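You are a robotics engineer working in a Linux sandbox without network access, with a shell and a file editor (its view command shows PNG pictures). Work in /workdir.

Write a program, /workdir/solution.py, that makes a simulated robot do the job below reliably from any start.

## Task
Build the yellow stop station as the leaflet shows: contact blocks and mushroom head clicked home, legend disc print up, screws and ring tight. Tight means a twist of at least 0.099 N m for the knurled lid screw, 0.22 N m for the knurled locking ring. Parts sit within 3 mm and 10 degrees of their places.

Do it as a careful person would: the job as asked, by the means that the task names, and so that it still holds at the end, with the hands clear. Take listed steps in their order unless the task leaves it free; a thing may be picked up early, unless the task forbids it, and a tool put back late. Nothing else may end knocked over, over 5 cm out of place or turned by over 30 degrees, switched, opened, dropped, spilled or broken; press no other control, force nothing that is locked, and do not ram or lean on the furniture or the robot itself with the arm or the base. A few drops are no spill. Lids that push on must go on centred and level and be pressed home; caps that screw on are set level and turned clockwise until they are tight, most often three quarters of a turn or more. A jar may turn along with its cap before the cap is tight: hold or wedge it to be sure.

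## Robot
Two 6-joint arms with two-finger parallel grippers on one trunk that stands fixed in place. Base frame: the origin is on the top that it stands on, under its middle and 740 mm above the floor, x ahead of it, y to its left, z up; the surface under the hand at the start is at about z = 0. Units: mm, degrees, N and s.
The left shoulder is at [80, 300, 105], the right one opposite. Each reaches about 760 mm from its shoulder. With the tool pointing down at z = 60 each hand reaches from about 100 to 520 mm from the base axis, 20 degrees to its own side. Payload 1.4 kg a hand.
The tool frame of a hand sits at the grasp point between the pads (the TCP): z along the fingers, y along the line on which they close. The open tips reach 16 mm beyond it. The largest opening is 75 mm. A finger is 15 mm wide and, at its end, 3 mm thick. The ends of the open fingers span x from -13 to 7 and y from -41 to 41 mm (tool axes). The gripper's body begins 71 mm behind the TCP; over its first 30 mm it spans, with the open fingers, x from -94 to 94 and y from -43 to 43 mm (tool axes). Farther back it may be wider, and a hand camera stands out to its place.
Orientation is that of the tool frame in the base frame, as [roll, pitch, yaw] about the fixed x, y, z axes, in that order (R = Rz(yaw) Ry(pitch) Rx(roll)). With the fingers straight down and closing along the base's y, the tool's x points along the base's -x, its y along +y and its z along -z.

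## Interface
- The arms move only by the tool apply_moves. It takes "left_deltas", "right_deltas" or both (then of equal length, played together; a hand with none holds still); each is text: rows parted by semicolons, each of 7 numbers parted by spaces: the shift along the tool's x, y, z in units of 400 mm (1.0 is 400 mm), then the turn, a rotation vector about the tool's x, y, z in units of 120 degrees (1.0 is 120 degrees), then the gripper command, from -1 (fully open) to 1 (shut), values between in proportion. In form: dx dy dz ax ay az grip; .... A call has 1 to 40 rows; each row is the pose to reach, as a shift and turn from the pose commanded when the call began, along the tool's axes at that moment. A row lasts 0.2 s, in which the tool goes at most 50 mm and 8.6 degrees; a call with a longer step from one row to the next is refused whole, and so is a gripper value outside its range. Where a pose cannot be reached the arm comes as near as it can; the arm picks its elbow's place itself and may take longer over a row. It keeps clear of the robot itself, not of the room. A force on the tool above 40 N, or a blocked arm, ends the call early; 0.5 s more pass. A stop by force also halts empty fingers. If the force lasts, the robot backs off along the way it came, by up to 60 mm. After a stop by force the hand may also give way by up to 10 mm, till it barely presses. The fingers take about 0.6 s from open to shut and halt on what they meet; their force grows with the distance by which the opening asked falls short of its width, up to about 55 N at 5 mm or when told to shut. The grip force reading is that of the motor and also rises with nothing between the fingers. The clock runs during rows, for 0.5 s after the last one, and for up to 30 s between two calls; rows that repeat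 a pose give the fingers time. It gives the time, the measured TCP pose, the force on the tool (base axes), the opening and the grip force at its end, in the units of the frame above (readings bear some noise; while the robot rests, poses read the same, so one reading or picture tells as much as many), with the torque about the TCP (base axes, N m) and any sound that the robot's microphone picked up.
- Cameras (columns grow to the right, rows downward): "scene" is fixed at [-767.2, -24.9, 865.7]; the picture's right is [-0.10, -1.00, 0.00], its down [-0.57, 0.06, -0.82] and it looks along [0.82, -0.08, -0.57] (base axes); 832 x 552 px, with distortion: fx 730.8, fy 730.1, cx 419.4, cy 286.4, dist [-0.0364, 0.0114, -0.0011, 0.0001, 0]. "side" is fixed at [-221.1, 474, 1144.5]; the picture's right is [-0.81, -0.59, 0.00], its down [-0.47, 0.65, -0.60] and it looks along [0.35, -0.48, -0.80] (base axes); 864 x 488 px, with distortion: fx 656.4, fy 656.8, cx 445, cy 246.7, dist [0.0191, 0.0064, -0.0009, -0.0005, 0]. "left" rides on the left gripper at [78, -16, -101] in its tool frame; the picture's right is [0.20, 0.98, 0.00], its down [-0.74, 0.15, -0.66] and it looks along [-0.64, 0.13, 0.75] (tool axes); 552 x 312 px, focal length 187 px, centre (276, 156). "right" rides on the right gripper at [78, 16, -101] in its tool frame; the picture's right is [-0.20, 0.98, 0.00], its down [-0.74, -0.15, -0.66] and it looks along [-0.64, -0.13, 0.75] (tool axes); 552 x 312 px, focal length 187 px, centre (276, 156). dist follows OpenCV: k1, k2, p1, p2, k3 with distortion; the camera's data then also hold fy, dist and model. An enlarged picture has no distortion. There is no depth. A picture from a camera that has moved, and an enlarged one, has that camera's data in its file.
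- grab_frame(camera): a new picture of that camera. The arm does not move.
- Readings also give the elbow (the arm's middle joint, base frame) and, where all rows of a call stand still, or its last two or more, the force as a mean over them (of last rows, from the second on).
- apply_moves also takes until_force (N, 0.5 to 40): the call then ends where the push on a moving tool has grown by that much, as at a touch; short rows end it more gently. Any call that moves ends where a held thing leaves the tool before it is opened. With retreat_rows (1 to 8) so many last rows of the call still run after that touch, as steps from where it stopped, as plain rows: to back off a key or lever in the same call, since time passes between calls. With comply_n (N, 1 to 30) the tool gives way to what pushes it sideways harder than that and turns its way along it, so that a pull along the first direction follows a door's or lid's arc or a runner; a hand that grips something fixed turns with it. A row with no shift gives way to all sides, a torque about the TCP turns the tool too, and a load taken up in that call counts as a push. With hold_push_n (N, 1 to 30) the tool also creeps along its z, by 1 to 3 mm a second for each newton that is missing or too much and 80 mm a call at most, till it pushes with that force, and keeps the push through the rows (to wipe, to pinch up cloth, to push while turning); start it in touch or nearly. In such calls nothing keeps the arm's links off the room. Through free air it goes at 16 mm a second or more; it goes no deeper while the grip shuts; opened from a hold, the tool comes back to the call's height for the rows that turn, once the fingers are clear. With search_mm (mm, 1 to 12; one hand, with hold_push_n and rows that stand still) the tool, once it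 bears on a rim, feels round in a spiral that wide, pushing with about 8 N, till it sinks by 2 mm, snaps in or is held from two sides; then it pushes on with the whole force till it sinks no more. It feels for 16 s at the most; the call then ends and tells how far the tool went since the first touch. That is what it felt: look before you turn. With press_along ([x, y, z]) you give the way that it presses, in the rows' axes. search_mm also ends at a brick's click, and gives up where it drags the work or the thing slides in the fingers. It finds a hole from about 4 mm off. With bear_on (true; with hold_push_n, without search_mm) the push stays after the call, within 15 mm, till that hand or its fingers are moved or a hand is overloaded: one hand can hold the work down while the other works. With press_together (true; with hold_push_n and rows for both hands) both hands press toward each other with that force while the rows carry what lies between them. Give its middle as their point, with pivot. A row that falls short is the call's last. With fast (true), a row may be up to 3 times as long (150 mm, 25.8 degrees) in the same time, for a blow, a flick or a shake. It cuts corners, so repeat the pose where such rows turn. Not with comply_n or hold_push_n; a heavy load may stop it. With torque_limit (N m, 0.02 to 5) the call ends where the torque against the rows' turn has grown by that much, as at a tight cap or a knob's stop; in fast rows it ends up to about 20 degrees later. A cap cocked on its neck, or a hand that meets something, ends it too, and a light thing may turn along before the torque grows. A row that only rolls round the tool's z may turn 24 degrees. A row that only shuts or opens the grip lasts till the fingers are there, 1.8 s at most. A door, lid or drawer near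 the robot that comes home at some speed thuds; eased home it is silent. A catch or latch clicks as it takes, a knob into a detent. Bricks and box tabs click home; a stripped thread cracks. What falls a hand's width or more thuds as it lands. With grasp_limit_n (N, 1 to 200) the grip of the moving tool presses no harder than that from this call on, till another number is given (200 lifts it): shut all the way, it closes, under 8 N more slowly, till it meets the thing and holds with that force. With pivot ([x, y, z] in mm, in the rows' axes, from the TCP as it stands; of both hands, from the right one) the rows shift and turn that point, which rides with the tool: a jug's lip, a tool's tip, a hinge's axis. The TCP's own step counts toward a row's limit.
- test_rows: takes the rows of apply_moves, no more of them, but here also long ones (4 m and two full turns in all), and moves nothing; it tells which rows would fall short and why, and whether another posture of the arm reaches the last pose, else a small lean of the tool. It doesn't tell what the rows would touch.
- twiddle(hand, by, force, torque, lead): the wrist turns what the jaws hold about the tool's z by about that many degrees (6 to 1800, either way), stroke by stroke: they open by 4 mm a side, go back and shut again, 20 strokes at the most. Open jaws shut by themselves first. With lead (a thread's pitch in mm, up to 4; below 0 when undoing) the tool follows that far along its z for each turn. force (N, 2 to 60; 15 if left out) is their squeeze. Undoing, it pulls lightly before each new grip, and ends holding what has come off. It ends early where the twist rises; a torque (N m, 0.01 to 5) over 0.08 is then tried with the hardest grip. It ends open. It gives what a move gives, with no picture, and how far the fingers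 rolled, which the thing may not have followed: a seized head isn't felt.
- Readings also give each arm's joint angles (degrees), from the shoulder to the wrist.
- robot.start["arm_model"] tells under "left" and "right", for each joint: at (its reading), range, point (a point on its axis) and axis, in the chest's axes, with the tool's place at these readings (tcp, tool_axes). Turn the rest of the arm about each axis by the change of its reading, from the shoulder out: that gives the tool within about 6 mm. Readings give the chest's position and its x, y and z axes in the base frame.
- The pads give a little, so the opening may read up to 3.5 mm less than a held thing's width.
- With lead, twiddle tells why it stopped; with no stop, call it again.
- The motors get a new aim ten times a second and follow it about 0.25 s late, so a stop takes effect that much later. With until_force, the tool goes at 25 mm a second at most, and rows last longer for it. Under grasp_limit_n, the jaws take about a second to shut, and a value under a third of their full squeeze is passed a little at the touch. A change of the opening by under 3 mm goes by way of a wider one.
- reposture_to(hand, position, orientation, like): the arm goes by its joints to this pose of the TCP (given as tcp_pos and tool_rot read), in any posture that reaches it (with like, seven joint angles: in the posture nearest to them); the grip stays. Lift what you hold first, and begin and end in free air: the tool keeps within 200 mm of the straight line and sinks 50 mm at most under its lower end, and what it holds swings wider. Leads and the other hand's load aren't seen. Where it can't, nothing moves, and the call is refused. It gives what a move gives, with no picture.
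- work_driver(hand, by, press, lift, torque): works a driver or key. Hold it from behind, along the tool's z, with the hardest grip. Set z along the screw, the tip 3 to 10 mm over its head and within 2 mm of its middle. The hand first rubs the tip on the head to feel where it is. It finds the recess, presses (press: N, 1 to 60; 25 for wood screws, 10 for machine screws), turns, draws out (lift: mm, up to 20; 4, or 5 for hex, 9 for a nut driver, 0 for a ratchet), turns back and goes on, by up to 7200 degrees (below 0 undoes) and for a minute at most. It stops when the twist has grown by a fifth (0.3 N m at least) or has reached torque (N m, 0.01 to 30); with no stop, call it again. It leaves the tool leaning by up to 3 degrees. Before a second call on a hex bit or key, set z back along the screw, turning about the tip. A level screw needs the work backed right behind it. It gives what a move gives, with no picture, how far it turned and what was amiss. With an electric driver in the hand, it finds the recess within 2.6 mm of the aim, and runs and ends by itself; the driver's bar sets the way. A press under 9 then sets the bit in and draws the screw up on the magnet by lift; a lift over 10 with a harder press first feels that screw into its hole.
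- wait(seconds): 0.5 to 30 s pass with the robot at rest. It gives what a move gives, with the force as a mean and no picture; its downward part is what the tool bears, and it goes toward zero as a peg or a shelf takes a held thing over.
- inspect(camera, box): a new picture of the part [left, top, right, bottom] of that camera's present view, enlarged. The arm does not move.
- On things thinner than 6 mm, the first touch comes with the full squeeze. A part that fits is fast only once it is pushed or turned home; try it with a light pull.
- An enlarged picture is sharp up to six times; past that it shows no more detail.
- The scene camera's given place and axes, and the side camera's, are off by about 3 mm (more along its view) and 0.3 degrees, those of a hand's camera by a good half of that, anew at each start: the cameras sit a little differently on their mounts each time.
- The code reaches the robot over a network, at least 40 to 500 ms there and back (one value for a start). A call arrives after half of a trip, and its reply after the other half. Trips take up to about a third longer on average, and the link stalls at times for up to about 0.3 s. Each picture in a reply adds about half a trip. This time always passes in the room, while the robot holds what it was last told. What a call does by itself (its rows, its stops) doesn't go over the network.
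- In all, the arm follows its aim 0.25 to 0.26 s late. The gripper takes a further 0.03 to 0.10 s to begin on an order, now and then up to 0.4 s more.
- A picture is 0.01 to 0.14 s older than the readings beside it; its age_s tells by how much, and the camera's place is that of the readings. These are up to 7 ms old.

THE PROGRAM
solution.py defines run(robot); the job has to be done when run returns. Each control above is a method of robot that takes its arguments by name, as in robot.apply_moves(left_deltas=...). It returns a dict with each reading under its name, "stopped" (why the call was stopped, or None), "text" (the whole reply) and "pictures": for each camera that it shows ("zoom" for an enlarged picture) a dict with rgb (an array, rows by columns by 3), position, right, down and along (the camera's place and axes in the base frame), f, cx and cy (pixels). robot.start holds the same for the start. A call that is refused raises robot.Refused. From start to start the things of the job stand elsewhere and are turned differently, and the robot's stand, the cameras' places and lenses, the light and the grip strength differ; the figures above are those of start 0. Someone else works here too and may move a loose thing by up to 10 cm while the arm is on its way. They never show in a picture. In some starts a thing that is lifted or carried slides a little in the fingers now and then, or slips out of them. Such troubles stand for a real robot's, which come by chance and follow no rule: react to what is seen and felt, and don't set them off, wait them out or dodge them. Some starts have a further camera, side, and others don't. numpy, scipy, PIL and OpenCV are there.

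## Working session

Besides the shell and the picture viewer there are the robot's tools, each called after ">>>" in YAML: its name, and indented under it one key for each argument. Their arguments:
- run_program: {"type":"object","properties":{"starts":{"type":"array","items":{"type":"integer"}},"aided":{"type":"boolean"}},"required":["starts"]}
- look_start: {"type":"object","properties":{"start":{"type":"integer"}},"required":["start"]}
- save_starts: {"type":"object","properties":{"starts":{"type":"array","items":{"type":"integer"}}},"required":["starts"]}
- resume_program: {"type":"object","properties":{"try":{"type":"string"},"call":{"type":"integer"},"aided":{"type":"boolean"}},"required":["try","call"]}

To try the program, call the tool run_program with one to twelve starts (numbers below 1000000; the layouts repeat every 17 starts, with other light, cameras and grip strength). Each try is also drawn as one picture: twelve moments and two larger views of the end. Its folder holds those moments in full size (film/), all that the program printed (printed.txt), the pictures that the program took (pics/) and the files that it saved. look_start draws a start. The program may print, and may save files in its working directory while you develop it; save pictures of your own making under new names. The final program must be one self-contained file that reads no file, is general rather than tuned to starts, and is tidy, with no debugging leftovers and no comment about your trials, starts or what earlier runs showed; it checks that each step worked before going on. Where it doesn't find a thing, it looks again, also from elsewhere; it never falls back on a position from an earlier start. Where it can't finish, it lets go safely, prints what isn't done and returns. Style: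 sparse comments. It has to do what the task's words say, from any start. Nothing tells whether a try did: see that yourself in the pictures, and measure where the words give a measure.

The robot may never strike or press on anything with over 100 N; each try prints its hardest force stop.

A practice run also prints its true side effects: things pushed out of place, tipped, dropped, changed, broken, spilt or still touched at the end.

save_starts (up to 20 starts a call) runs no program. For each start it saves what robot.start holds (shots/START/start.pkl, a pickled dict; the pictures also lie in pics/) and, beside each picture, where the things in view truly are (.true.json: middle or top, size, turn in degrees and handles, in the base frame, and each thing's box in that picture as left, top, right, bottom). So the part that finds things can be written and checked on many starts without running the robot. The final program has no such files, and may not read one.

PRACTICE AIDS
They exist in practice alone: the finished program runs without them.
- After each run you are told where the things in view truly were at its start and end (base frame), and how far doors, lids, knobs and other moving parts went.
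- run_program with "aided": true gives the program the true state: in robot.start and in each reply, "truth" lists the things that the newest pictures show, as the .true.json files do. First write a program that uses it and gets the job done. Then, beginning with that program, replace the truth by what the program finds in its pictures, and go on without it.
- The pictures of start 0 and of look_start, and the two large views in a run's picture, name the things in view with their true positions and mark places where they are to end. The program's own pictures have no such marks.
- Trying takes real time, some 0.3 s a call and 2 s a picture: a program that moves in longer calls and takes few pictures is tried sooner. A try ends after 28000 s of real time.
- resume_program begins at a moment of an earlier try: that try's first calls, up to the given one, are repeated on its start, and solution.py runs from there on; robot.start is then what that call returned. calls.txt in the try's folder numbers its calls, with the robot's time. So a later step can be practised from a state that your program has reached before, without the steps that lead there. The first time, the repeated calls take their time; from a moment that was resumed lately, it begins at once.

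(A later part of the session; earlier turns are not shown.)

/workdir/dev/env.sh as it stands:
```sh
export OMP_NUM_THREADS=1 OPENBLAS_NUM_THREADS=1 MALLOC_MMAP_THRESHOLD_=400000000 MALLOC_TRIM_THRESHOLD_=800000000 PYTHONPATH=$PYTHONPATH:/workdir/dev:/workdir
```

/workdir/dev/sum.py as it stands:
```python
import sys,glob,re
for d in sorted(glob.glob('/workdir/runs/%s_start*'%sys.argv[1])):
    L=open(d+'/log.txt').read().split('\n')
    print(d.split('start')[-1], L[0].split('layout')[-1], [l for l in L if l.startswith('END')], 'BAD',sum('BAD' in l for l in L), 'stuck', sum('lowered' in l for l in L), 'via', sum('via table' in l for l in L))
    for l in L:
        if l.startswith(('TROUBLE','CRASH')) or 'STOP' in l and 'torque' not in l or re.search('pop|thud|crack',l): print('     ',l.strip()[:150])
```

>>> run_program:
  starts: [6012,6013,6014,6015,6016,6017,6018,6019,6020,6021,6022,6023]

```text
start 6012: the program ran to its end; ended at 1203 s after 634 calls; force stops 0; side effects: none; picture: runs/066_start6012/film.png
truly, at the start (base frame, mm): stop station base middle [403.0, -191.0, 24.0], turned 134.0 degrees; cable grommet middle [353.0, -16.0, 10.0], turned 43.0 degrees; cable grommet middle [334.0, -247.0, 10.0], turned 132.0 degrees; stop station lid middle [300.0, -324.0, 30.0], turned -174.0 degrees; legend disc middle [616.0, -300.0, 31.0], turned -44.0 degrees; contact block middle [204.0, -299.0, 22.0], turned -143.0 degrees; contact block middle [307.0, -106.0, 22.0], turned -49.0 degrees; contact block middle [236.0, -263.0, 22.0], turned -148.0 degrees; knurled lid screw middle [217.0, -199.0, 8.0], turned -45.0 degrees; knurled lid screw middle [538.0, -345.0, 8.0], turned 61.0 degrees; knurled locking ring middle [467.0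, -300.0, 5.0], turned 164.0 degrees; mushroom head middle [188.0, 41.0, 11.0], turned 78.0 degrees; screw holder middle [584.0, -269.0, 18.0], turned -44.0 degrees; stop station leaflet middle [508.0, 30.0, 133.0], turned -43.0 degrees
truly, at the end (base frame, mm): stop station base middle [402.0, -191.0, 24.0], turned 135.0 degrees; cable grommet middle [377.0, -166.0, 32.0], turned -46.0 degrees; cable grommet middle [426.0, -216.0, 32.0], turned 134.0 degrees; stop station lid middle [401.0, -192.0, 73.0], turned 134.0 degrees; legend disc middle [401.0, -191.0, 78.0], turned -22.0 degrees; contact block middle [414.0, -203.0, 35.0], turned 135.0 degrees; contact block middle [402.0, -191.0, 35.0], turned -45.0 degrees; contact block middle [390.0, -179.0, 35.0], turned 135.0 degrees; knurled lid screw middle [441.0, -192.0, 67.0], turned 65.0 degrees; knurled lid screw middle [363.0, -190.0, 67.0], turned 60.0 degrees; knurled locking ring middle [401.0, -192.0, 84.0], turned 166.0 degrees; mushroom head middle [401.0, -192.0, 104.0], turned 16.0 degrees; stop station leaflet middle [508.0, 30.0, 133.0], turned -43.0 degrees; screw holder middle [584.0, -269.0, 18.0], turned -43.0 degrees
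a part was heard to pop out of its catch

start 6013: the program ran to its end; ended at 1141 s after 679 calls; force stops 0; side effects: none; picture: runs/066_start6013/film.png
truly, at the start (base frame, mm): stop station base middle [288.0, -193.0, 24.0], turned -47.0 degrees; cable grommet middle [217.0, -44.0, 10.0], turned -117.0 degrees; cable grommet middle [115.0, 60.0, 10.0], turned -80.0 degrees; stop station lid middle [279.0, -409.0, 30.0], turned 149.0 degrees; legend disc middle [507.0, -387.0, 31.0], turned -70.0 degrees; contact block middle [290.0, -45.0, 22.0], turned 75.0 degrees; contact block middle [303.0, -3.0, 22.0], turned 27.0 degrees; contact block middle [89.0, -73.0, 22.0], turned -69.0 degrees; knurled lid screw middle [204.0, -295.0, 8.0], turned 125.0 degrees; knurled lid screw middle [339.0, -539.0, 8.0], turned 152.0 degrees; knurled locking ring middle [401.0, -126.0, 5.0], turned 128.0 degrees; mushroom head middle [175.0, -73.0, 11.0], turned 60.0 degrees; screw holder middle [492.0, -345.0, 18.0], turned -70.0 degrees; stop station leaflet middle [490.0, 0.0, 133.0], turned -45.0 degrees
truly, at the end (base frame, mm): stop station base middle [287.0, -194.0, 24.0], turned -47.0 degrees; cable grommet middle [311.0, -220.0, 32.0], turned 133.0 degrees; cable grommet middle [263.0, -168.0, 32.0], turned -47.0 degrees; stop station lid middle [287.0, -194.0, 73.0], turned 133.0 degrees; legend disc middle [287.0, -194.0, 78.0], turned -57.0 degrees; contact block middle [275.0, -182.0, 35.0], turned -47.0 degrees; contact block middle [287.0, -194.0, 35.0], turned -47.0 degrees; contact block middle [299.0, -207.0, 35.0], turned 133.0 degrees; knurled lid screw middle [326.0, -196.0, 67.0], turned 97.0 degrees; knurled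 lid screw middle [248.0, -192.0, 67.0], turned 62.0 degrees; knurled locking ring middle [287.0, -194.0, 84.0], turned 116.0 degrees; mushroom head middle [287.0, -194.0, 104.0], turned -2.0 degrees; screw holder middle [492.0, -345.0, 18.0], turned -70.0 degrees; stop station leaflet middle [490.0, 0.0, 133.0], turned -45.0 degrees

start 6014: the program ran to its end; ended at 921 s after 591 calls; force stops 0; side effects: none; picture: runs/066_start6014/film.png
truly, at the start (base frame, mm): stop station base middle [361.0, -163.0, 24.0], turned -136.0 degrees; cable grommet middle [321.0, -269.0, 10.0], turned 150.0 degrees; cable grommet middle [214.0, -40.0, 10.0], turned 160.0 degrees; stop station lid middle [224.0, -397.0, 30.0], turned -14.0 degrees; legend disc middle [602.0, -250.0, 31.0], turned -23.0 degrees; contact block middle [212.0, -157.0, 22.0], turned 71.0 degrees; contact block middle [281.0, -236.0, 22.0], turned -122.0 degrees; contact block middle [408.0, -262.0, 22.0], turned -121.0 degrees; knurled lid screw middle [690.0, -281.0, 8.0], turned -57.0 degrees; knurled lid screw middle [290.0, -316.0, 8.0], turned -96.0 degrees; knurled locking ring middle [509.0, -452.0, 5.0], turned -37.0 degrees; mushroom head middle [294.0, 15.0, 11.0], turned 88.0 degrees; screw holder middle [561.0, -233.0, 18.0], turned -23.0 degrees; stop station leaflet middle [533.0, 42.0, 133.0], turned -46.0 degrees
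truly, at the end (base frame, mm): stop station base middle [360.0, -163.0, 24.0], turned -136.0 degrees; cable grommet middle [386.0, -138.0, 32.0], turned -136.0 degrees; cable grommet middle [335.0, -188.0, 32.0], turned -136.0 degrees; stop station lid middle [361.0, -163.0, 73.0], turned 44.0 degrees; legend disc middle [361.0, -163.0, 78.0], turned 29.0 degrees; contact block middle [373.0, -151.0, 35.0], turned 44.0 degrees; contact block middle [360.0, -163.0, 35.0], turned -136.0 degrees; contact block middle [348.0, -175.0, 35.0], turned -136.0 degrees; knurled lid screw middle [362.0, -124.0, 67.0], turned 106.0 degrees; knurled lid screw middle [359.0, -202.0, 67.0], turned 84.0 degrees; knurled locking ring middle [361.0, -163.0, 84.0], turned -5.0 degrees; mushroom head middle [361.0, -163.0, 104.0], turned 57.0 degrees; stop station leaflet middle [533.0, 42.0, 133.0], turned -46.0 degrees; screw holder middle [562.0, -234.0, 18.0], turned -23.0 degrees

start 6015: the program ran to its end; ended at 1283 s after 684 calls; force stops 0; side effects: none; picture: runs/066_start6015/film.png
truly, at the start (base frame, mm): stop station base middle [259.0, -305.0, 24.0], turned -130.0 degrees; cable grommet middle [270.0, -12.0, 10.0], turned -55.0 degrees; cable grommet middle [345.0, -13.0, 10.0], turned 134.0 degrees; stop station lid middle [381.0, -372.0, 30.0], turned -132.0 degrees; legend disc middle [524.0, -259.0, 31.0], turned -32.0 degrees; contact block middle [368.0, -108.0, 22.0], turned -14.0 degrees; contact block middle [370.0, -268.0, 22.0], turned 35.0 degrees; contact block middle [229.0, -155.0, 22.0], turned 169.0 degrees; knurled lid screw middle [604.0, -446.0, 8.0], turned -56.0 degrees; knurled lid screw middle [318.0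, -183.0, 8.0], turned -49.0 degrees; knurled locking ring middle [488.0, -480.0, 5.0], turned -169.0 degrees; mushroom head middle [68.0, 92.0, 11.0], turned 28.0 degrees; screw holder middle [486.0, -235.0, 18.0], turned -32.0 degrees; stop station leaflet middle [603.0, -10.0, 133.0], turned -45.0 degrees
truly, at the end (base frame, mm): stop station base middle [259.0, -306.0, 24.0], turned -130.0 degrees; cable grommet middle [281.0, -279.0, 32.0], turned -130.0 degrees; cable grommet middle [236.0, -333.0, 32.0], turned -130.0 degrees; stop station lid middle [258.0, -306.0, 73.0], turned -130.0 degrees; legend disc middle [258.0, -306.0, 78.0], turned 3.0 degrees; contact block middle [270.0, -293.0, 35.0], turned 50.0 degrees; contact block middle [259.0, -306.0, 35.0], turned 50.0 degrees; contact block middle [248.0, -319.0, 35.0], turned -130.0 degrees; knurled lid screw middle [262.0, -344.0, 67.0], turned -165.0 degrees; knurled lid screw middle [256.0, -267.0, 67.0], turned 43.0 degrees; knurled locking ring middle [258.0, -306.0, 84.0], turned -143.0 degrees; mushroom head middle [259.0, -306.0, 104.0], turned -72.0 degrees; screw holder middle [486.0, -235.0, 18.0], turned -32.0 degrees
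the screw is not where it should be; trying again

start 6016: the program ran to its end; ended at 1137 s after 704 calls; force stops 0; side effects: none; picture: runs/066_start6016/film.png
truly, at the start (base frame, mm): stop station base middle [378.0, -187.0, 24.0], turned -45.0 degrees; cable grommet middle [547.0, -156.0, 10.0], turned 147.0 degrees; cable grommet middle [410.0, -46.0, 10.0], turned 10.0 degrees; stop station lid middle [417.0, -453.0, 30.0], turned -19.0 degrees; legend disc middle [577.0, -294.0, 31.0], turned -40.0 degrees; contact block middle [236.0, -14.0, 22.0], turned 112.0 degrees; contact block middle [501.0, -129.0, 22.0], turned -10.0 degrees; contact block middle [439.0, -90.0, 22.0], turned 98.0 degrees; knurled lid screw middle [314.0, -106.0, 8.0], turned 143.0 degrees; knurled lid screw middle [733.0, -292.0, 8.0], turned 148.0 degrees; knurled locking ring middle [536.0, -363.0, 5.0], turned 159.0 degrees; mushroom head middle [344.0, -14.0, 11.0], turned -171.0 degrees; screw holder middle [542.0, -265.0, 18.0], turned -40.0 degrees; stop station leaflet middle [610.0, -31.0, 133.0], turned -48.0 degrees
truly, at the end (base frame, mm): stop station base middle [378.0, -188.0, 24.0], turned -45.0 degrees; cable grommet middle [353.0, -163.0, 32.0], turned 135.0 degrees; cable grommet middle [403.0, -212.0, 32.0], turned -45.0 degrees; stop station lid middle [378.0, -188.0, 73.0], turned -45.0 degrees; legend disc middle [377.0, -187.0, 78.0], turned -21.0 degrees; contact block middle [390.0, -200.0, 35.0], turned -45.0 degrees; contact block middle [378.0, -188.0, 35.0], turned -44.0 degrees; contact block middle [366.0, -176.0, 35.0], turned -45.0 degrees; knurled lid screw middle [417.0, -188.0, 67.0], turned 86.0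 degrees; knurled lid screw middle [339.0, -187.0, 67.0], turned 139.0 degrees; knurled locking ring middle [378.0, -188.0, 84.0], turned 179.0 degrees; mushroom head middle [377.0, -188.0, 104.0], turned 158.0 degrees; screw holder middle [542.0, -265.0, 18.0], turned -40.0 degrees
the screw was not grasped; trying again

start 6017: the program ran to its end; ended at 1101 s after 652 calls; force stops 0; side effects: none; picture: runs/066_start6017/film.png
truly, at the start (base frame, mm): stop station base middle [371.0, -143.0, 24.0], turned -108.0 degrees; cable grommet middle [386.0, 10.0, 10.0], turned -61.0 degrees; cable grommet middle [468.0, -243.0, 10.0], turned 117.0 degrees; stop station lid middle [382.0, -406.0, 30.0], turned 145.0 degrees; legend disc middle [617.0, -273.0, 31.0], turned -40.0 degrees; contact block middle [288.0, -45.0, 22.0], turned -22.0 degrees; contact block middle [187.0, 5.0, 22.0], turned 68.0 degrees; contact block middle [155.0, -33.0, 22.0], turned -142.0 degrees; knurled lid screw middle [453.0, -319.0, 8.0], turned -56.0 degrees; knurled lid screw middle [222.0, -83.0, 8.0], turned -40.0 degrees; knurled locking ring middle [628.0, -394.0, 5.0], turned 150.0 degrees; mushroom head middle [148.0, -137.0, 11.0], turned -119.0 degrees; screw holder middle [582.0, -244.0, 18.0], turned -40.0 degrees; stop station leaflet middle [549.0, 32.0, 133.0], turned -46.0 degrees
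truly, at the end (base frame, mm): stop station base middle [371.0, -143.0, 24.0], turned -108.0 degrees; cable grommet middle [360.0, -176.0, 32.0], turned -108.0 degrees; cable grommet middle [382.0, -109.0, 32.0], turned -109.0 degrees; stop station lid middle [371.0, -143.0, 73.0], turned -108.0 degrees; legend disc middle [371.0, -143.0, 78.0], turned 36.0 degrees; contact block middle [366.0, -159.0, 35.0], turned 72.0 degrees; contact block middle [371.0, -143.0, 35.0], turned 72.0 degrees; contact block middle [377.0, -127.0, 35.0], turned -108.0 degrees; knurled lid screw middle [354.0, -108.0, 67.0], turned 116.0 degrees; knurled lid screw middle [388.0, -178.0, 67.0], turned 74.0 degrees; knurled locking ring middle [371.0, -143.0, 84.0], turned 165.0 degrees; mushroom head middle [371.0, -143.0, 104.0], turned -137.0 degrees; stop station leaflet middle [549.0, 32.0, 133.0], turned -46.0 degrees; screw holder middle [582.0, -244.0, 18.0], turned -40.0 degrees

start 6018: the program ran to its end; ended at 1316 s after 773 calls; force stops 0; side effects: none; picture: runs/066_start6018/film.png
truly, at the start (base frame, mm): stop station base middle [303.0, -132.0, 24.0], turned -140.0 degrees; cable grommet middle [180.0, -248.0, 10.0], turned 58.0 degrees; cable grommet middle [343.0, 2.0, 10.0], turned 125.0 degrees; stop station lid middle [305.0, -316.0, 30.0], turned -141.0 degrees; legend disc middle [547.0, -170.0, 31.0], turned -50.0 degrees; contact block middle [188.0, 37.0, 22.0], turned -18.0 degrees; contact block middle [244.0, -24.0, 22.0], turned -46.0 degrees; contact block middle [137.0, -93.0, 22.0], turned 30.0 degrees; knurled lid screw middle [114.0, -204.0, 8.0], turned 25.0 degrees; knurled lid screw middle [487.0, -312.0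, 8.0], turned 166.0 degrees; knurled locking ring middle [393.0, -243.0, 5.0], turned 101.0 degrees; mushroom head middle [104.0, 41.0, 11.0], turned -49.0 degrees; screw holder middle [519.0, -135.0, 18.0], turned -50.0 degrees; stop station leaflet middle [525.0, 63.0, 133.0], turned -45.0 degrees
truly, at the end (base frame, mm): stop station base middle [303.0, -131.0, 24.0], turned -141.0 degrees; cable grommet middle [276.0, -153.0, 32.0], turned 39.0 degrees; cable grommet middle [331.0, -109.0, 32.0], turned 39.0 degrees; stop station lid middle [304.0, -131.0, 73.0], turned -141.0 degrees; legend disc middle [303.0, -132.0, 78.0], turned -26.0 degrees; contact block middle [317.0, -120.0, 35.0], turned 40.0 degrees; contact block middle [303.0, -131.0, 35.0], turned -140.0 degrees; contact block middle [290.0, -142.0, 35.0], turned 40.0 degrees; knurled lid screw middle [299.0, -170.0, 67.0], turned 98.0 degrees; knurled lid screw middle [308.0, -92.0, 67.0], turned 24.0 degrees; knurled locking ring middle [304.0, -131.0, 84.0], turned 103.0 degrees; mushroom head middle [304.0, -132.0, 104.0], turned -106.0 degrees; stop station leaflet middle [525.0, 63.0, 133.0], turned -45.0 degrees; screw holder middle [519.0, -135.0, 18.0], turned -50.0 degrees
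the screw slipped out of the fingers; trying again
the screw is not where it should be; trying again
the screw is not where it should be; trying again
the mushroom head is not where it should be; trying again

start 6019: the program ran to its end; ended at 1266 s after 675 calls; force stops 0; side effects: none; picture: runs/066_start6019/film.png
truly, at the start (base frame, mm): stop station base middle [392.0, -185.0, 24.0], turned -45.0 degrees; cable grommet middle [581.0, -196.0, 10.0], turned 150.0 degrees; cable grommet middle [208.0, -38.0, 10.0], turned 84.0 degrees; stop station lid middle [525.0, -410.0, 30.0], turned -124.0 degrees; legend disc middle [599.0, -309.0, 31.0], turned -46.0 degrees; contact block middle [513.0, -127.0, 22.0], turned -154.0 degrees; contact block middle [324.0, -86.0, 22.0], turned -11.0 degrees; contact block middle [281.0, -386.0, 22.0], turned -140.0 degrees; knurled lid screw middle [604.0, -508.0, 8.0], turned 141.0 degrees; knurled lid screw middle [442.0, -325.0, 8.0], turned -145.0 degrees; knurled locking ring middle [234.0, -251.0, 5.0], turned -129.0 degrees; mushroom head middle [138.0, -163.0, 11.0], turned 139.0 degrees; screw holder middle [568.0, -277.0, 18.0], turned -46.0 degrees; stop station leaflet middle [546.0, 38.0, 133.0], turned -45.0 degrees
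truly, at the end (base frame, mm): stop station base middle [391.0, -186.0, 24.0], turned -46.0 degrees; cable grommet middle [416.0, -211.0, 32.0], turned 134.0 degrees; cable grommet middle [367.0, -160.0, 32.0], turned -46.0 degrees; stop station lid middle [392.0, -186.0, 73.0], turned -46.0 degrees; legend disc middle [391.0, -186.0, 78.0], turned -24.0 degrees; contact block middle [380.0, -173.0, 35.0], turned 135.0 degrees; contact block middle [391.0, -186.0, 35.0], turned -46.0 degrees; contact block middle [403.0, -198.0, 35.0], turned 134.0 degrees; knurled lid screw middle [353.0, -184.0, 67.0], turned 85.0 degrees; knurled lid screw middle [430.0, -187.0, 67.0], turned 86.0 degrees; knurled locking ring middle [392.0, -186.0, 84.0], turned -126.0 degrees; mushroom head middle [392.0, -186.0, 104.0], turned 152.0 degrees; screw holder middle [568.0, -277.0, 18.0], turned -46.0 degrees; stop station leaflet middle [546.0, 38.0, 133.0], turned -45.0 degrees

start 6020: the program ran to its end; ended at 978 s after 624 calls; force stops 0; side effects: none; picture: runs/066_start6020/film.png
truly, at the start (base frame, mm): stop station base middle [330.0, -224.0, 24.0], turned -124.0 degrees; cable grommet middle [426.0, -382.0, 10.0], turned -119.0 degrees; cable grommet middle [281.0, -94.0, 10.0], turned -173.0 degrees; stop station lid middle [202.0, -393.0, 30.0], turned -73.0 degrees; legend disc middle [576.0, -313.0, 31.0], turned -31.0 degrees; contact block middle [217.0, -32.0, 22.0], turned -173.0 degrees; contact block middle [113.0, -76.0, 22.0], turned -55.0 degrees; contact block middle [183.0, -122.0, 22.0], turned -115.0 degrees; knurled lid screw middle [240.0, -154.0, 8.0], turned 156.0 degrees; knurled lid screw middle [453.0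, -477.0, 8.0], turned 23.0 degrees; knurled locking ring middle [617.0, -460.0, 5.0], turned -3.0 degrees; mushroom head middle [157.0, -244.0, 11.0], turned -30.0 degrees; stop station leaflet middle [471.0, 21.0, 133.0], turned -41.0 degrees
truly, at the end (base frame, mm): stop station base middle [329.0, -224.0, 24.0], turned -124.0 degrees; cable grommet middle [310.0, -253.0, 32.0], turned -124.0 degrees; cable grommet middle [349.0, -195.0, 32.0], turned -124.0 degrees; stop station lid middle [330.0, -224.0, 73.0], turned 56.0 degrees; legend disc middle [330.0, -224.0, 78.0], turned -55.0 degrees; contact block middle [339.0, -210.0, 35.0], turned -124.0 degrees; contact block middle [329.0, -224.0, 35.0], turned -124.0 degrees; contact block middle [320.0, -238.0, 35.0], turned -124.0 degrees; knurled lid screw middle [336.0, -262.0, 67.0], turned 84.0 degrees; knurled lid screw middle [323.0, -186.0, 67.0], turned 71.0 degrees; knurled locking ring middle [330.0, -224.0, 84.0], turned -4.0 degrees; mushroom head middle [330.0, -224.0, 104.0], turned 43.0 degrees; stop station leaflet middle [471.0, 21.0, 133.0], turned -41.0 degrees; screw holder middle [538.0, -290.0, 18.0], turned -30.0 degrees

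start 6021: the program ran to its end; ended at 987 s after 604 calls; force stops 0; side effects: none; picture: runs/066_start6021/film.png
truly, at the start (base frame, mm): stop station base middle [380.0, -214.0, 24.0], turned 47.0 degrees; cable grommet middle [440.0, -133.0, 10.0], turned -3.0 degrees; cable grommet middle [239.0, -36.0, 10.0], turned 127.0 degrees; stop station lid middle [459.0, -444.0, 30.0], turned 30.0 degrees; legend disc middle [576.0, -224.0, 31.0], turned -57.0 degrees; contact block middle [323.0, 17.0, 22.0], turned -90.0 degrees; contact block middle [230.0, -163.0, 22.0], turned 19.0 degrees; contact block middle [291.0, -38.0, 22.0], turned 157.0 degrees; knurled lid screw middle [443.0, -54.0, 8.0], turned 10.0 degrees; knurled lid screw middle [303.0, -128.0, 8.0], turned -99.0 degrees; knurled locking ring middle [608.0, -407.0, 5.0], turned 108.0 degrees; mushroom head middle [70.0, -77.0, 11.0], turned -7.0 degrees; screw holder middle [551.0, -186.0, 18.0], turned -57.0 degrees; stop station leaflet middle [563.0, 18.0, 133.0], turned -46.0 degrees
truly, at the end (base frame, mm): stop station base middle [380.0, -214.0, 24.0], turned 46.0 degrees; cable grommet middle [404.0, -188.0, 32.0], turned 46.0 degrees; cable grommet middle [355.0, -239.0, 32.0], turned 47.0 degrees; stop station lid middle [380.0, -214.0, 73.0], turned 47.0 degrees; legend disc middle [380.0, -213.0, 78.0], turned -39.0 degrees; contact block middle [391.0, -201.0, 35.0], turned -134.0 degrees; contact block middle [380.0, -214.0, 35.0], turned 46.0 degrees; contact block middle [368.0, -226.0, 35.0], turned -133.0 degrees; knurled lid screw middle [380.0, -253.0, 67.0], turned 56.0 degrees; knurled lid screw middle [380.0, -175.0, 67.0], turned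 74.0 degrees; knurled locking ring middle [380.0, -214.0, 84.0], turned 115.0 degrees; mushroom head middle [380.0, -214.0, 104.0], turned -37.0 degrees; screw holder middle [551.0, -186.0, 18.0], turned -57.0 degrees; stop station leaflet middle [563.0, 18.0, 133.0], turned -46.0 degrees

start 6022: the program ran to its end; ended at 1240 s after 619 calls; force stops 0; side effects: none; picture: runs/066_start6022/film.png
truly, at the start (base frame, mm): stop station base middle [367.0, -121.0, 24.0], turned -129.0 degrees; cable grommet middle [190.0, 2.0, 10.0], turned 159.0 degrees; cable grommet middle [182.0, -50.0, 10.0], turned 105.0 degrees; stop station lid middle [224.0, -216.0, 30.0], turned 15.0 degrees; legend disc middle [590.0, -229.0, 31.0], turned -26.0 degrees; contact block middle [87.0, 70.0, 22.0], turned -44.0 degrees; contact block middle [264.0, -42.0, 22.0], turned 40.0 degrees; contact block middle [384.0, -244.0, 22.0], turned -48.0 degrees; knurled lid screw middle [319.0, -476.0, 8.0], turned 154.0 degrees; knurled lid screw middle [408.0, -357.0, 8.0], turned -87.0 degrees; knurled locking ring middle [537.0, -454.0, 5.0], turned 114.0 degrees; mushroom head middle [266.0, 26.0, 11.0], turned -131.0 degrees; screw holder middle [549.0, -209.0, 18.0], turned -26.0 degrees; stop station leaflet middle [520.0, 67.0, 133.0], turned -44.0 degrees
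truly, at the end (base frame, mm): stop station base middle [367.0, -121.0, 24.0], turned -129.0 degrees; cable grommet middle [344.0, -148.0, 32.0], turned -129.0 degrees; cable grommet middle [389.0, -94.0, 32.0], turned 51.0 degrees; stop station lid middle [367.0, -121.0, 73.0], turned 51.0 degrees; legend disc middle [367.0, -121.0, 78.0], turned 15.0 degrees; contact block middle [378.0, -108.0, 35.0], turned -129.0 degrees; contact block middle [367.0, -121.0, 35.0], turned 51.0 degrees; contact block middle [356.0, -134.0, 35.0], turned 51.0 degrees; knurled lid screw middle [370.0, -160.0, 67.0], turned 80.0 degrees; knurled lid screw middle [364.0, -82.0, 67.0], turned 116.0 degrees; knurled locking ring middle [367.0, -121.0, 84.0], turned 141.0 degrees; mushroom head middle [367.0, -121.0, 104.0], turned -157.0 degrees; stop station leaflet middle [520.0, 67.0, 133.0], turned -44.0 degrees; screw holder middle [549.0, -209.0, 18.0], turned -26.0 degrees

start 6023: the program ran to its end; ended at 1154 s after 678 calls; force stops 0; side effects: none; picture: runs/066_start6023/film.png
truly, at the start (base frame, mm): stop station base middle [369.0, -103.0, 24.0], turned 18.0 degrees; cable grommet middle [267.0, -332.0, 10.0], turned -17.0 degrees; cable grommet middle [50.0, -81.0, 10.0], turned 106.0 degrees; stop station lid middle [342.0, -461.0, 30.0], turned -66.0 degrees; legend disc middle [600.0, -345.0, 31.0], turned -70.0 degrees; contact block middle [249.0, -194.0, 22.0], turned -146.0 degrees; contact block middle [211.0, -81.0, 22.0], turned 135.0 degrees; contact block middle [372.0, -286.0, 22.0], turned -13.0 degrees; knurled lid screw middle [461.0, -515.0, 8.0], turned -41.0 degrees; knurled lid screw middle [460.0, -216.0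, 8.0], turned 156.0 degrees; knurled locking ring middle [574.0, -495.0, 5.0], turned 13.0 degrees; mushroom head middle [223.0, 45.0, 11.0], turned -158.0 degrees; stop station leaflet middle [570.0, 11.0, 133.0], turned -42.0 degrees
truly, at the end (base frame, mm): stop station base middle [370.0, -103.0, 24.0], turned 18.0 degrees; cable grommet middle [404.0, -92.0, 32.0], turned 18.0 degrees; cable grommet middle [336.0, -114.0, 32.0], turned 19.0 degrees; stop station lid middle [370.0, -103.0, 73.0], turned 18.0 degrees; legend disc middle [370.0, -103.0, 78.0], turned -20.0 degrees; contact block middle [354.0, -108.0, 35.0], turned -161.0 degrees; contact block middle [370.0, -103.0, 35.0], turned 18.0 degrees; contact block middle [386.0, -98.0, 35.0], turned 18.0 degrees; knurled lid screw middle [352.0, -137.0, 67.0], turned 98.0 degrees; knurled lid screw middle [388.0, -69.0, 67.0], turned 92.0 degrees; knurled locking ring middle [370.0, -103.0, 84.0], turned 51.0 degrees; mushroom head middle [370.0, -103.0, 104.0], turned 175.0 degrees; screw holder middle [584.0, -302.0, 18.0], turned -70.0 degrees; stop station leaflet middle [570.0, 11.0, 133.0], turned -42.0 degrees
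```

```bash
cd /workdir && . dev/env.sh && ls runs/066_start6012 && ls runs/066_start6012/film && cat runs/066_start6012/printed.txt && grep -n -i "pop\|snap\|click\|thud" runs/066_start6012/calls.txt | cut -c1-260 | head -20; head -5 runs/066_start6012/calls.txt | cut -c1-300; python3 dev/sum.py 066
```

```text
calls.txt
film
film.png
pics
printed.txt
solution.py
00_0s.png
01_33s.png
02_84s.png
03_128s.png
04_180s.png
05_282s.png
06_393s.png
07_612s.png
08_717s.png
09_837s.png
10_1031s.png
11_1203s.png
a part was heard to pop out of its catch
1 0.3 s inspect
2 0.8 s inspect
3 1.5 s inspect
4 2.1 s inspect
5 2.8 s inspectTraceback (most recent call last):
  File "/workdir/dev/sum.py", line 3, in <module>
    L=open(d+'/log.txt').read().split('\n')
      ~~~~^^^^^^^^^^^^^^
FileNotFoundError: [Errno 2] No such file or directory: '/workdir/runs/066_start6012/log.txt'
```

```bash
cd /workdir && sed -n 1600,2176p solution.py
```

```text
    cameras, misses = stations(), []
    while any(thing.lost for thing in things):
        camera = next(cameras, None)
        if camera is None:
            for thing in things:
                thing.fallen |= thing.lost and bool(thing.kind.grasps)
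            return False
        scan(camera, misses)
    return True


def find_station(world):
    if not search(world, [world.station]):
        raise Trouble("the base is not to be seen")


def vantages(arm, point, stands):
    """Moves the hand to look down on a point from some sides and heights, as far as it can, and yields it each time."""
    out = point - SHOULDER[arm.name]
    for yaw, height in stands:
        poses = np.array([shift(*point) @ shift(z=height) @ turn("z", np.degrees(np.arctan2(out[1], out[0])))
                          @ turn("y", 180 - lean) @ turn("z", -yaw) @ shift(0.8 * max(height - 80, 0), 0, -back)
                          for back in (0, 60) for lean in (15, 30, 45, 60)])
        q = arm.joints_for(poses)
        q = q[((q > LOWEST + 2) & (q < HIGHEST - 2)).all(1)]
        q = q[Space(arm.world, arm).clearance(q, arm.gap, arm.cargo) > 15]
        if len(q):
            arm.travel(q[0])
            yield arm


def meet(world, arm):
    """Learns an arm's errors by looking at its fingers, and at the station from several sides."""
    station = world.station
    park(world.other(arm))
    for gap in (75, 40):
        arm.open(gap)
        arm.find_fingers()
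    above = station.pose[:3, 3] + [0, 0, station.model.points[:, 2].max() / 2]
    for _ in vantages(arm, above, ((0, 130), (60, 100), (-60, 100), (0, 80))):
        arm.met |= arm.measure(arm.view_of(station, border=25 + 2 * arm.doubt(station)), station)
        scan(arm)
        if station.lost:
            break
    if not arm.met:
        raise Trouble(f"the {arm.name} hand doesn't see the base")


def find_holder(world):
    """Places the holder under the disc that lies on its peg."""
    holder, disc = world.holder, next((t for t in world.known() if t.kind is DISC and not t.hand), None)
    if disc is None or abs(disc.pose[2, 3] - DISC.rests[0][2, 3]) > 5 or disc.fallen:
        return
    if holder.lost or norm((holder.pose @ PEG - disc.pose)[:2, 3]) > 10:
        holder.lost = True
        cameras = world.fixed + list(lookouts(world, [disc.middle], 1))
        pose = holder_pose(cameras, disc)
        holder.put(pose, spread(pose, 2, 0.2, 0.1, 3))
        poses, doubt = pose @ PEG @ turn("z", np.arange(-18, 19, 4)) @ inv(PEG), spread(pose, 3, 2, 0.5, 2)
        fits = [camera.best_of(camera.view_of(holder, border=30), holder, poses, doubt) for camera in cameras]
        support, pose = max(fits, key=lambda fit: fit[0])
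        if support > HOLDER.least:
            holder.put(levelled(HOLDER, pose, np.eye(4)), spread(pose, 2, 0.2, 0.1, 3))


def survey(world):
    """Finds what stands on the table. Parts that stay missing are sought again when their turn comes."""
    find_leaflet(world, world.fixed)
    for camera in world.fixed:
        scan(camera)
    for arm in world.arms:
        arm.open(10)
        park(arm)
    find_station(world)
    meet(world, world.nearest_arm)
    ahead = [(x, y, 150) for x in (450, 550, 650) for y in range(-100, 200, 50)]
    if world.leaflet.lost and not any(find_leaflet(world, world.fixed + [hand]) for hand in lookouts(world, ahead, 5)):
        raise Trouble("the leaflet is not to be seen")
    search(world, [thing for thing in world.things if thing.kind.sign])
    find_holder(world)
    world.ground += [thing.pose[:2, 3] for thing in world.known()]


# ---------------------------------------------------------------------------------------------- handling parts


def confirm(arm, *things, border=8.0):
    """Measures things anew from where the hand is. One that isn't where it should be is given up for lost."""
    view = arm.view_of(*things, border=border)
    for thing in things:
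        if arm.measure(view, thing) or thing.hand and find_in_hand(arm):
            continue
        if thing.hand:
            arm.chances = 0
        else:
            thing.lose()
        raise Trouble(f"the {thing.kind.name} is not where it should be")


def find_in_hand(arm, *hunches):
    """Looks for the held part wherever it may have slid or swung to between the pads."""
    thing, view = arm.load, arm.view_of(arm.load, border=25)
    slips = [PADS @ shift(x, 0, z) @ turn("y", angle) @ inv(PADS)
             for x, z in ((0, 0), (6, 0), (-6, 0), (0, 6), (0, -6)) for angle in range(-45, 46, 15)]
    poses = [arm.pose @ local for local in hunches] + [arm.pose @ slip @ thing.local for slip in slips]
    support, pose = arm.best_of(view, thing, poses, spread(thing.pose, 3, 3, 8, 8) * thing.free + 0.01 * np.eye(6))
    if support > thing.kind.least:
        thing.put(inv(arm.pose) @ pose, thing.leeway / 9, arm)
    return support > thing.kind.least and arm.measure(view, thing)


def withdraw(arm, rise=12.0, gently=False):
    """Lifts the hand till what it holds is clear, then draws it back along its fingers, as far as the arm reaches."""
    space, best = Space(arm.world, arm), (-np.inf, ())
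    for more, stages in itertools.product((0, 12, 24, 36), (slice(2, 4), slice(2, 3), slice(1, 2))):
        poses = approach(arm.pose, rise + more)[stages]
        q = arm.joints_for(poses)
        if ((q > LOWEST - 2) & (q < HIGHEST + 2)).all():
            room = space.clearance(np.linspace(q[0], q[-1], 4), arm.gap, arm.cargo).min()
            best = max(best, (min(room, 4) + stages.stop - more / 30, poses), key=lambda way: way[0])
    poses = list(best[1])
    if poses and gently:
        arm.sink(poses.pop(0))
    if poses:
        arm.glide(*poses)


def take(arm, thing, tool):
    """Notes that the shut fingers have drawn the part between them."""
    seen = untwist(inv(arm.pose @ PADS) @ thing.pose @ tool @ PADS)
    local = PADS @ twist(seen * [1, 0, 1, 0, 1, 0]) @ inv(tool @ PADS)
    thing.put(local, between_pads(local, [0.7, 0.3, 0.7, 0.7, 1.5, 1]), arm)
    arm.load = thing


def let_go(arm, wider):
    thing, pose, arm.load = arm.load, arm.load.pose, None
    thing.put(pose, spread(pose, 1, 1, 1, 2))
    arm.open(arm.gap + wider)


def pick(world, arm, thing, grasp, makeshift):
    def goal(stage=0):
        return approach(bent(thing.pose @ grasp.pose, *makeshift, gap, grasp.give))[stage]

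    gap = opening(grasp, makeshift[0])
    park(world.other(arm))
    arm.travel(goal(3), gap)
    planned = goal()
    if recognise(arm, thing.kind, thing.middle) is not thing and not thing.lost:
        confirm(arm, thing, border=20)
    if thing.lost or norm(untwist(inv(planned) @ goal()) * [1, 1, 1, 0.6, 0.6, 0.6]) > 9:
        raise Trouble(f"the {thing.kind.name} has been moved")
    arm.glide(goal(2))
    for _ in range(3):
        arm.settle(goal(2), 8)
        confirm(arm, thing)
        if norm((arm.pose - goal(2))[:2, 3]) < 1.5:
            break
    if arm.lowest_tip(goal())[2] < 1.5 and abs(goal()[2, 1]) < 0.2:
        arm.feel_table(goal())
    arm.sink(goal())
    for _ in range(3):
        if norm((arm.pose - goal())[:3, 3] * [0.5, 0.5, 1]) < 1.3:
            break
        arm.settle(goal(), 6)
    if norm((arm.pose - goal())[:3, 3]) > 5.5:
        raise Trouble(f"the hand doesn't get to the {thing.kind.name}")
    if abs(goal()[2, 1]) > 0.2:
        gap = grasp.width + 2.5
        arm.open(gap)
        arm.sink(shift(z=-2.5) @ goal())
    arm.shut()
    where, as_it_lay = arm.pose, inv(arm.pose) @ thing.pose
    if -2.4 < arm.gap - grasp.width < 1.5 + abs(makeshift[0]) / 6:
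        take(arm, thing, grasp.pose)
        withdraw(arm)
        if arm.measure(arm.view_of(thing), thing) or find_in_hand(arm, as_it_lay):
            return
        arm.glide(shift(z=12) @ where)
        arm.sink(where)
        arm.load = None
    thing.lose(fallen=True)
    arm.open(opening(grasp, makeshift[0]))
    raise Trouble(f"the {thing.kind.name} was not grasped")


def set_down(world, arm, pose):
    def goal(stage=0):
        return approach(pose @ inv(thing.local))[stage]

    thing, kind = arm.load, arm.load.kind
    arm.travel(goal(3))
    if not arm.measure(arm.view_of(thing), thing):
        find_in_hand(arm)
    arm.glide(goal(2))
    arm.sink(shift(z=-0.5) @ goal())
    let_go(arm, 10)
    withdraw(arm)
    rests = [nearest_like(kind, levelled(kind, thing.pose, rest), thing.pose) for rest in kind.rests]
    rest = min(rests, key=lambda rest: norm(untwist(inv(rest) @ thing.pose)))
    thing.fallen |= norm(untwist(inv(rest) @ thing.pose) / [3, 3, 3, 10, 10, 10]) > 1
    thing.put(rest, spread(rest, 2, 0.2, 0.1, 3))
    if recognise(arm, kind, thing.middle) is not thing and not thing.lost:
        thing.fallen = True
        confirm(arm, thing, border=20)


def fetch(world, kind, places):
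    """Gets a part into a hand so that it can go into one of the places, by way of the table if need be."""
    for _ in range(8):
        find_station(world)
        arm = next((arm for arm in world.arms if arm.load), None)
        if arm is None:
            things = [thing for thing in world.things if thing.kind is kind]
            for camera in world.fixed:
                scan(camera)
            search(world, things + [world.station])
            things = [thing for thing in things if not thing.lost]
            if not things or world.station.lost:
                raise Missing(f"the {kind.name} or the base is not to be seen")
            find_holder(world)
            thing = min(things, key=lambda thing: norm(thing.middle - world.station.middle))
            arm, grasp, makeshift, direct = choose_grasp(world, thing, places)
            if not arm.met:
                meet(world, arm)
                continue
            arm.chances = 3 * direct
            pick(world, arm, thing, grasp, makeshift)
        place, like = choose_place(world, arm, places) if arm.chances > 0 else (None, None)
        if place:
            return arm, place, like
        set_down(world, arm, choose_stopover(world, arm, places))
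    raise Trouble(f"the {kind.name} can't be grasped as it has to be")


def recover(world):
    """Gets the hands clear after a step that went wrong."""
    for arm in world.arms:
        with contextlib.suppress(Trouble):
            if arm.grip == 1 and not arm.load:
                arm.open(arm.gap + 8)
            if arm.pose[2, 3] < 70 or Space(world, arm).clearance(arm.joints[None], arm.gap)[0] < 10:
                withdraw(arm, 20)
            if arm.met:
                scan(arm)


def insist(world, step, *arguments, tries=12):
    """Does a step, and again if it goes wrong."""
    for world.setbacks in itertools.count():
        try:
            return step(world, *arguments)
        except (Trouble, ValueError, world.robot.Refused) as trouble:
            tries -= 3 if isinstance(trouble, Missing) else 1
            print(f"{trouble}; {'trying again' if tries > 0 else 'giving up'}")
            recover(world)
            if tries <= 0:
                raise


# ---------------------------------------------------------------------------------------------- the job

SLOTS = [Place(shift(x, 0, 13.9), 0, 6.1, 50, 12, 14) for x in (-17, 0, 17)]
NOTCHES = [Place(shift(x, 0, 23.4), 11.5, 18.6, 37, 12, 0) for x in (-35.6, 35.6)]
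LID_PLACE = Place(shift(z=43), 0, 5, 22, 12, 15)
HOLES = [Place(shift(s * 28, s * 27, 77), 14, 33.6, 42, 40, 0) for s in (1, -1)]
DISC_PLACE = Place(shift(z=77), 7.5, 14.3, 33, 12, 0)
RING_PLACE = Place(shift(z=79), 9.5, 12.3, 31, 5, 0)
HEAD_PLACE = Place(shift(z=92.7), 0, 9.8, 18, 12, 20)
STEPS = [(RED_BLOCK, SLOTS[::2]), (GREEN_BLOCK, SLOTS[1:2]), (RED_BLOCK, SLOTS[::2]), (GROMMET, NOTCHES),
         (GROMMET, NOTCHES), (LID, [LID_PLACE]), (SCREW, HOLES), (SCREW, HOLES), (DISC, [DISC_PLACE]),
         (RING, [RING_PLACE]), (HEAD, [HEAD_PLACE])]

# Width and height of the pinch, how high the part stands on the start of its thread, the turn from there to its
# seat, and the twist in N m to leave it with.
Thread = collections.namedtuple("Thread", "width height start angle twist")
THREADS = {SCREW: Thread(15.4, 4, 3, 1450, 0.19), RING: Thread(31.3, 3, 9.5, 2160, 0.3)}
ROLL_FRICTION = SLACK[5] * STIFFNESS[5]


def offset(world, thing, place):
    """How a part stands to its place: the shift of its lowest point and its turn."""
    seat, foot = world.station.pose @ place.pose, shift(z=thing.model.points[:, 2].min())
    return untwist(inv(seat @ foot) @ nearest_like(thing.kind, thing.pose, seat) @ foot)


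def align(world, arm, place, goal, aim):
    """Brings the held part in line with its place, or beside it by aim, just above where it enters."""
    thing = arm.load
    for count in range(8):
        arm.settle(goal(place.entry + 4, aim))
        thing.loosen(np.diag(np.square([0.05, 0.05, 0.05, 0.1, 0.1, 0.1])))
        confirm(arm, world.station, thing)
        miss = offset(world, thing, place)
        if norm(miss[:2] - aim) < 0.7 + 0.2 * count and abs(miss[3:5 if thing.kind.round else 6]).max() < 1.3:
            return
    raise Trouble(f"the {thing.kind.name} doesn't come in line with its place")


def lower(world, arm, place, goal, aim, effort):
    """Lets the held part down into its place and presses it home if it needs that. Tells whether it got there."""
    thing = arm.load
    for height in [place.entry - 8] * (place.entry > place.release + 12) + [place.release]:
        arm.sink(goal(height + 1 - 2 * effort, aim))
        if place.force:
            arm.press(thing.pose[:3, 3], effort * place.force)
        confirm(arm, world.station, thing)
        miss = offset(world, thing, place)
        cocked = 0.6 * norm(miss[3:5]) / (1 + world.setbacks) if thing.kind is LID else 0
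        if miss[2] + cocked > (height + place.entry) / 2 + 2 * arm.clicked or norm(miss[:2]) > 6:
            return False
        aim = miss[:2]
    return True


def clicked_home(arm, place):
    """Whether a part that has been pressed down was heard to click, if need be under more force, or resists a pull."""
    for effort in (1.5, 2):
        if not arm.clicked:
            arm.press(arm.load.pose[:3, 3], effort * place.force)
    before = arm.pose[2, 3]
    if not arm.clicked:
        arm.press(arm.load.pose[:3, 3], -6)
    return arm.pose[2, 3] < before + 3


def insert(world, arm, place, like):
    """Takes the held part down into its place. Where it sticks, it is lifted and aimed nearer or farther, as that
    is the direction in which the camera measures worst. A screw's tip skids away from the hand, so it aims short."""
    def goal(height, aside=(0, 0)):
        return world.station.pose @ shift(*aside, height) @ place.pose @ like @ inv(thing.local)

    def rise(height):
        arm.glide(shift(z=goal(height)[2, 3] - arm.pose[2, 3]) @ arm.pose)

    thing = arm.load
    aims = (-0.8, -2.2, -3.6, 0.6, -5) if thing.kind is SCREW else (-0.4, -1.4, 0.6, -2.4, 1.6)
    arm.travel(goal(place.clear + 3))
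    confirm(arm, world.station, thing, border=15)
    arm.settle(goal(place.clear + 3), 6)
    confirm(arm, world.station, thing)
    arm.glide(goal(place.clear), goal(place.entry + 5), speed=0.2)
    try:
        for farther, effort in zip(aims, (1, 1, 1.3, 1.3, 1.6)):
            ray = (thing.middle - arm.eye[:3, 3]) @ world.station.pose[:3, :3]
            aim, arm.clicked = farther * ray[:2] / (0.6 * norm(ray) + abs(ray[2])), False
            align(world, arm, place, goal, aim)
            if lower(world, arm, place, goal, aim, effort):
                if not place.force or thing.kind is LID or clicked_home(arm, place):
                    return
            rise(place.entry + 5)
        raise Trouble(f"the {thing.kind.name} doesn't go in")
    except Trouble:
        if arm.load:
            rise(place.clear)
        raise


def height_of(world, arm, thing, place):
    """How high a loose part stands above its place; inf if it isn't seen in line with it."""
    seat = nearest_like(thing.kind, world.station.pose @ place.pose, thing.pose)
    thing.put(seat, thing.leeway)
    view = arm.view_of(world.station, thing, border=12)
    arm.measure(view, world.station)
    seat, heights = nearest_like(thing.kind, world.station.pose @ place.pose, seat), np.arange(0, place.entry + 2, 2.5)
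    support, pose = arm.best_of(view, thing, shift(z=heights) @ seat,
                                np.diag(np.square([0.5, 0.5, 1.2, 1.5, 1.5, 1])), 0.05 * (heights > 4))
    thing.put(pose, spread(pose, 1, 1, 1, 2))
    return offset(world, thing, place)[2] if support > thing.kind.least - 0.1 else np.inf


def stands_below(world, arm, thing, place, limit):
    """Whether a loose part is in its place below a height, as seen from where the hand is or else from elsewhere."""
    elsewhere = vantages(arm, (world.station.pose @ place.pose)[:3, 3], ((0, 70), (50, 70), (-50, 70)))
    return any(height_of(world, arm, thing, place) < limit for _ in itertools.chain([arm], elsewhere))


def shows_print(arm):
    """Whether there are fine dark strokes on the upper face of the held disc."""
    disc, view = arm.load, arm.view_of(arm.load)
    face = np.stack(np.meshgrid(*[np.arange(-30, 30, 0.25)] * 2, [2.0]), -1)[:, :, 0]
    light = view.sample_at(move(inv(arm.eye) @ disc.pose, face), view.features, 0)[..., 0]
    strokes = cv2.morphologyEx(light, cv2.MORPH_BLACKHAT, np.ones((9, 9)))[abs(norm(face, axis=2) - 20) < 4]
    return (strokes > 0.2).mean() > 0.015


def put_in(world, kind, places):
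    """Fetches a part and leaves it in one of the places, a threaded one on the start of its thread."""
    arm, place, like = fetch(world, kind, places)
    thing = arm.load
    if kind is DISC and thing.fallen and not shows_print(arm):
        raise Missing("the print of the legend disc doesn't face up")
    arm.chances -= 1
    insert(world, arm, place, like)
    let_go(arm, 7)
    released = arm.pose
    withdraw(arm, 20, gently=True)
    if place.force:
        top = move(world.station.pose @ place.pose, [(0, 0, kind.model.solids[0].points[:, 2].max())])[0]
        tips_on_top = frame(released[:3, :3], top) @ shift(np.clip(60 * released[2, 0], -6, 6), 0, -TIP)
        world.latched.append((arm, inv(world.station.pose) @ tips_on_top, place.force))
    if kind is GROMMET and 2.5 < height_of(world, arm, thing, place) < place.entry - 2:
        arm.open(8)
        arm.glide(shift(z=14) @ released)
        arm.sink(shift(z=-4) @ released)
        withdraw(arm, 20)
    limit = 4 + (THREADS[kind].start if kind in THREADS else 0)
    if not place.force and kind is not RING and not stands_below(world, arm, thing, place, limit):
        thing.lose(fallen=True)
        raise Trouble(f"the {kind.name} has not dropped into its place")
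    return thing, place


def press_home(world):
    """Presses with the fingertips on every part that has been clicked in and isn't covered yet."""
    find_station(world)
    world.popped = False
    for arm, tool, force in world.latched:
        park(world.other(arm))
        arm.travel(shift(z=20) @ world.station.pose @ tool, 14)
        confirm(arm, world.station, border=15)
        arm.settle(shift(z=6) @ world.station.pose @ tool)
        arm.sink(shift(z=-1) @ world.station.pose @ tool)
        arm.press((arm.pose @ PADS)[:3, 3], 1.3 * force)
        withdraw(arm, gently=True)
    if world.popped:
        raise Trouble("a part doesn't stay in its catch")


def widest_stroke(world, arm, thing, place, thread):
    """Pinches about a part's axis, 3 degrees apart, that make a wide clockwise turn with as little lean as there is
    room for, and at which of them the hand can come and go."""
    space, gap, strokes = Space(world, arm, [thing]), thread.width + 9, []
    for lean in range(0, 31, 6):
        tools = np.array([place.pose @ pinch(thread.height, azimuth, lean) for azimuth in range(180, -180, -3)])
        free, entry = (space.strain(np.stack([shift(z=up) @ world.station.pose @ tools for up in ups]), gap)
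                       for ups in ((-1, 5), (0, 10, 20)))
        order = np.roll(np.arange(len(free)), -free.argmax())
        runs = [list(run) for ok, run in itertools.groupby(order, lambda k: free[k] < 4) if ok]
        strokes += [(len(run) - 1.5 * lean, tools[run], entry[run].argmin()) for run in runs
                    if len(run) > 20 and entry[run].min() < 5]
    if not strokes:
        raise Trouble(f"there is no room to turn the {thing.kind.name}")
    return max(strokes, key=lambda stroke: stroke[0])[1:]


def wring(arm, path, twist):
    """Turns on in small steps, with the hardest grip and bearing down, and tells whether the twist was reached."""
    lead, felt = arm.lead(arm.pose[:3, 3], 8), []
    arm.shut()
    arm.send(path[0] + np.outer([0.3, 0.7, 1], lead))
    for joints in path[1:]:
        arm.send([joints + lead])
        felt.append(arm.reply[arm.name + "_ft_torque"][2] - ROLL_FRICTION)
        if len(felt) > 3 and min(np.mean(felt[-4:]), felt[-1]) > twist or len(felt) > 9 and max(felt) < 0.4 * twist:
            break
    arm.send(np.linspace(arm.commanded, arm.joints, 3)[1:])
    return np.mean(felt[-4:]) > twist


def screw_down(world, thing, place):
    """Runs a part down its thread stroke by stroke and tightens it."""
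    def joints(poses, up=0.0):
        return arm.joints_for(shift(z=up) @ world.station.pose @ poses)

    def swing(start, end):
        """Takes the open fingers from one pinch of the stroke to another."""
        arm.open(gap)
        if start != end:
            way = tools[np.linspace(start, end, abs(end - start) + 1, dtype=int)]
            arm.send(arm.rows_along(joints(way, 1), 3.4), fast=True)

    def reached():
        return abs(joints(tools)[:, 5] - arm.joints[5]).argmin()

    thread, limit, turned = THREADS[thing.kind], 0.1, 0
    find_station(world)
    arm = world.nearest_arm
    park(world.other(arm))
    (tools, entry), gap = widest_stroke(world, arm, thing, place, thread), thread.width + 9
    arm.open(gap)
    arm.travel(joints(tools[entry], 20))
    confirm(arm, world.station, border=15)
    arm.settle(shift(z=20) @ world.station.pose @ tools[entry], 6)
    arm.sink(world.station.pose @ tools[entry], 20)
    swing(entry, 0)
    for _ in range(20 + thread.angle // len(tools)):
        arm.shut(28)
        if abs(arm.gap - thread.width) > 4:
            arm.open(gap)
            withdraw(arm, 20)
            if not stands_below(world, arm, thing, place, 4 + thread.start):
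                thing.lose(fallen=True)
            raise Trouble(f"the {thing.kind.name} is not between the fingers")
        free = arm.send(arm.rows_along(joints(tools, -1), 3.4), fast=True, torque_limit=limit)
        turned += 3 * reached()
        swing(reached(), 0)
        world.station.loosen(spread(world.station.pose, 0.3, 0, 0, 0.5))
        arm.measure(arm.view_of(world.station), world.station)
        if free and turned < 1.2 * thread.angle:
            continue
        arm.settle(world.station.pose @ tools[0], 6)
        steps = np.array([blend(a, b, share) for a, b in zip(tools[:20], tools[1:]) for share in (0, 0.5)])
        tight = wring(arm, joints(steps), thread.twist)
        swing(reached(), entry if tight else 0)
        if tight:
            arm.glide(shift(z=20) @ arm.pose)
            if stands_below(world, arm, thing, place, 4 + thread.start / 3):
                return
            raise Trouble(f"the {thing.kind.name} has jammed above its seat")
        if turned > 1.7 * thread.angle:
            break
        limit += 0.02
        arm.settle(world.station.pose @ tools[0], 6)
    raise Trouble(f"the {thing.kind.name} doesn't get tight")


def join(world, thing, place):
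    """Makes a part that is in its place a part of the station."""
    station, solids, sign = world.station, world.station.model.solids, world.station.kind.sign
    if thing.kind is LID:
        solids, sign = [solids[0], box(-37, 37, -36, 36, 10, 43, "black", weight=0)], LID.sign._replace(height=68)
        station.loosen(spread(station.pose, 0.5, 1, 0.5, 0.5))
        world.latched = []
    station.kind = Kind(BASE.name, solids + [solid.moved(place.pose) for solid in thing.model.solids],
                        station.bodies + carried(thing.bodies, place.pose), sign, 2, least=BASE.least)
    station.model, station.bodies = station.kind.model, station.kind.bodies
    station.loosen(spread(station.pose, 0.3, 0, 0, 0.3))
    world.things.remove(thing)
    world.filled.append(place)


def vacant(world, places):
    """The free places. The slots are filled from the near end, as the fingers are broad on the far side."""
    places = [place for place in places if not any(place is filled for filled in world.filled)]
    places.sort(key=lambda place: norm((world.station.pose @ place.pose)[:3, 3] - SHOULDER[world.nearest_arm.name]))
    return places if world.filled else places[:1]


def mount(world, kind, places):
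    """One step of the leaflet. A part that is in its place from an earlier attempt is left there."""
    if world.begun is None or world.begun[0].lost:
        world.begun = put_in(world, kind, places)
    if kind in THREADS:
        screw_down(world, *world.begun)
    join(world, *world.begun)
    world.begun = None


def assemble(world):
    for kind, places in STEPS[len(world.filled):]:
        insist(world, mount, kind, vacant(world, places))
        if world.popped:
            print("a part was heard to pop out of its catch")
            insist(world, press_home, tries=6)


def stand_clear(world, arm):
    """Sets down whatever a hand still holds and takes it away."""
    if arm.load:
        set_down(world, arm, choose_stopover(world, arm, STEPS[len(world.filled)][1]))
    park(arm)


def run(robot):
    world = World(robot)
    try:
        insist(world, survey, tries=3)
        assemble(world)
    except Exception as trouble:
        missing = ", ".join(kind.name for kind, _ in STEPS[len(world.filled):])
        print(f"Not done, as {trouble}: {missing}")
    for arm in world.arms:
            insist(world, stand_clear, arm, tries=3)
```

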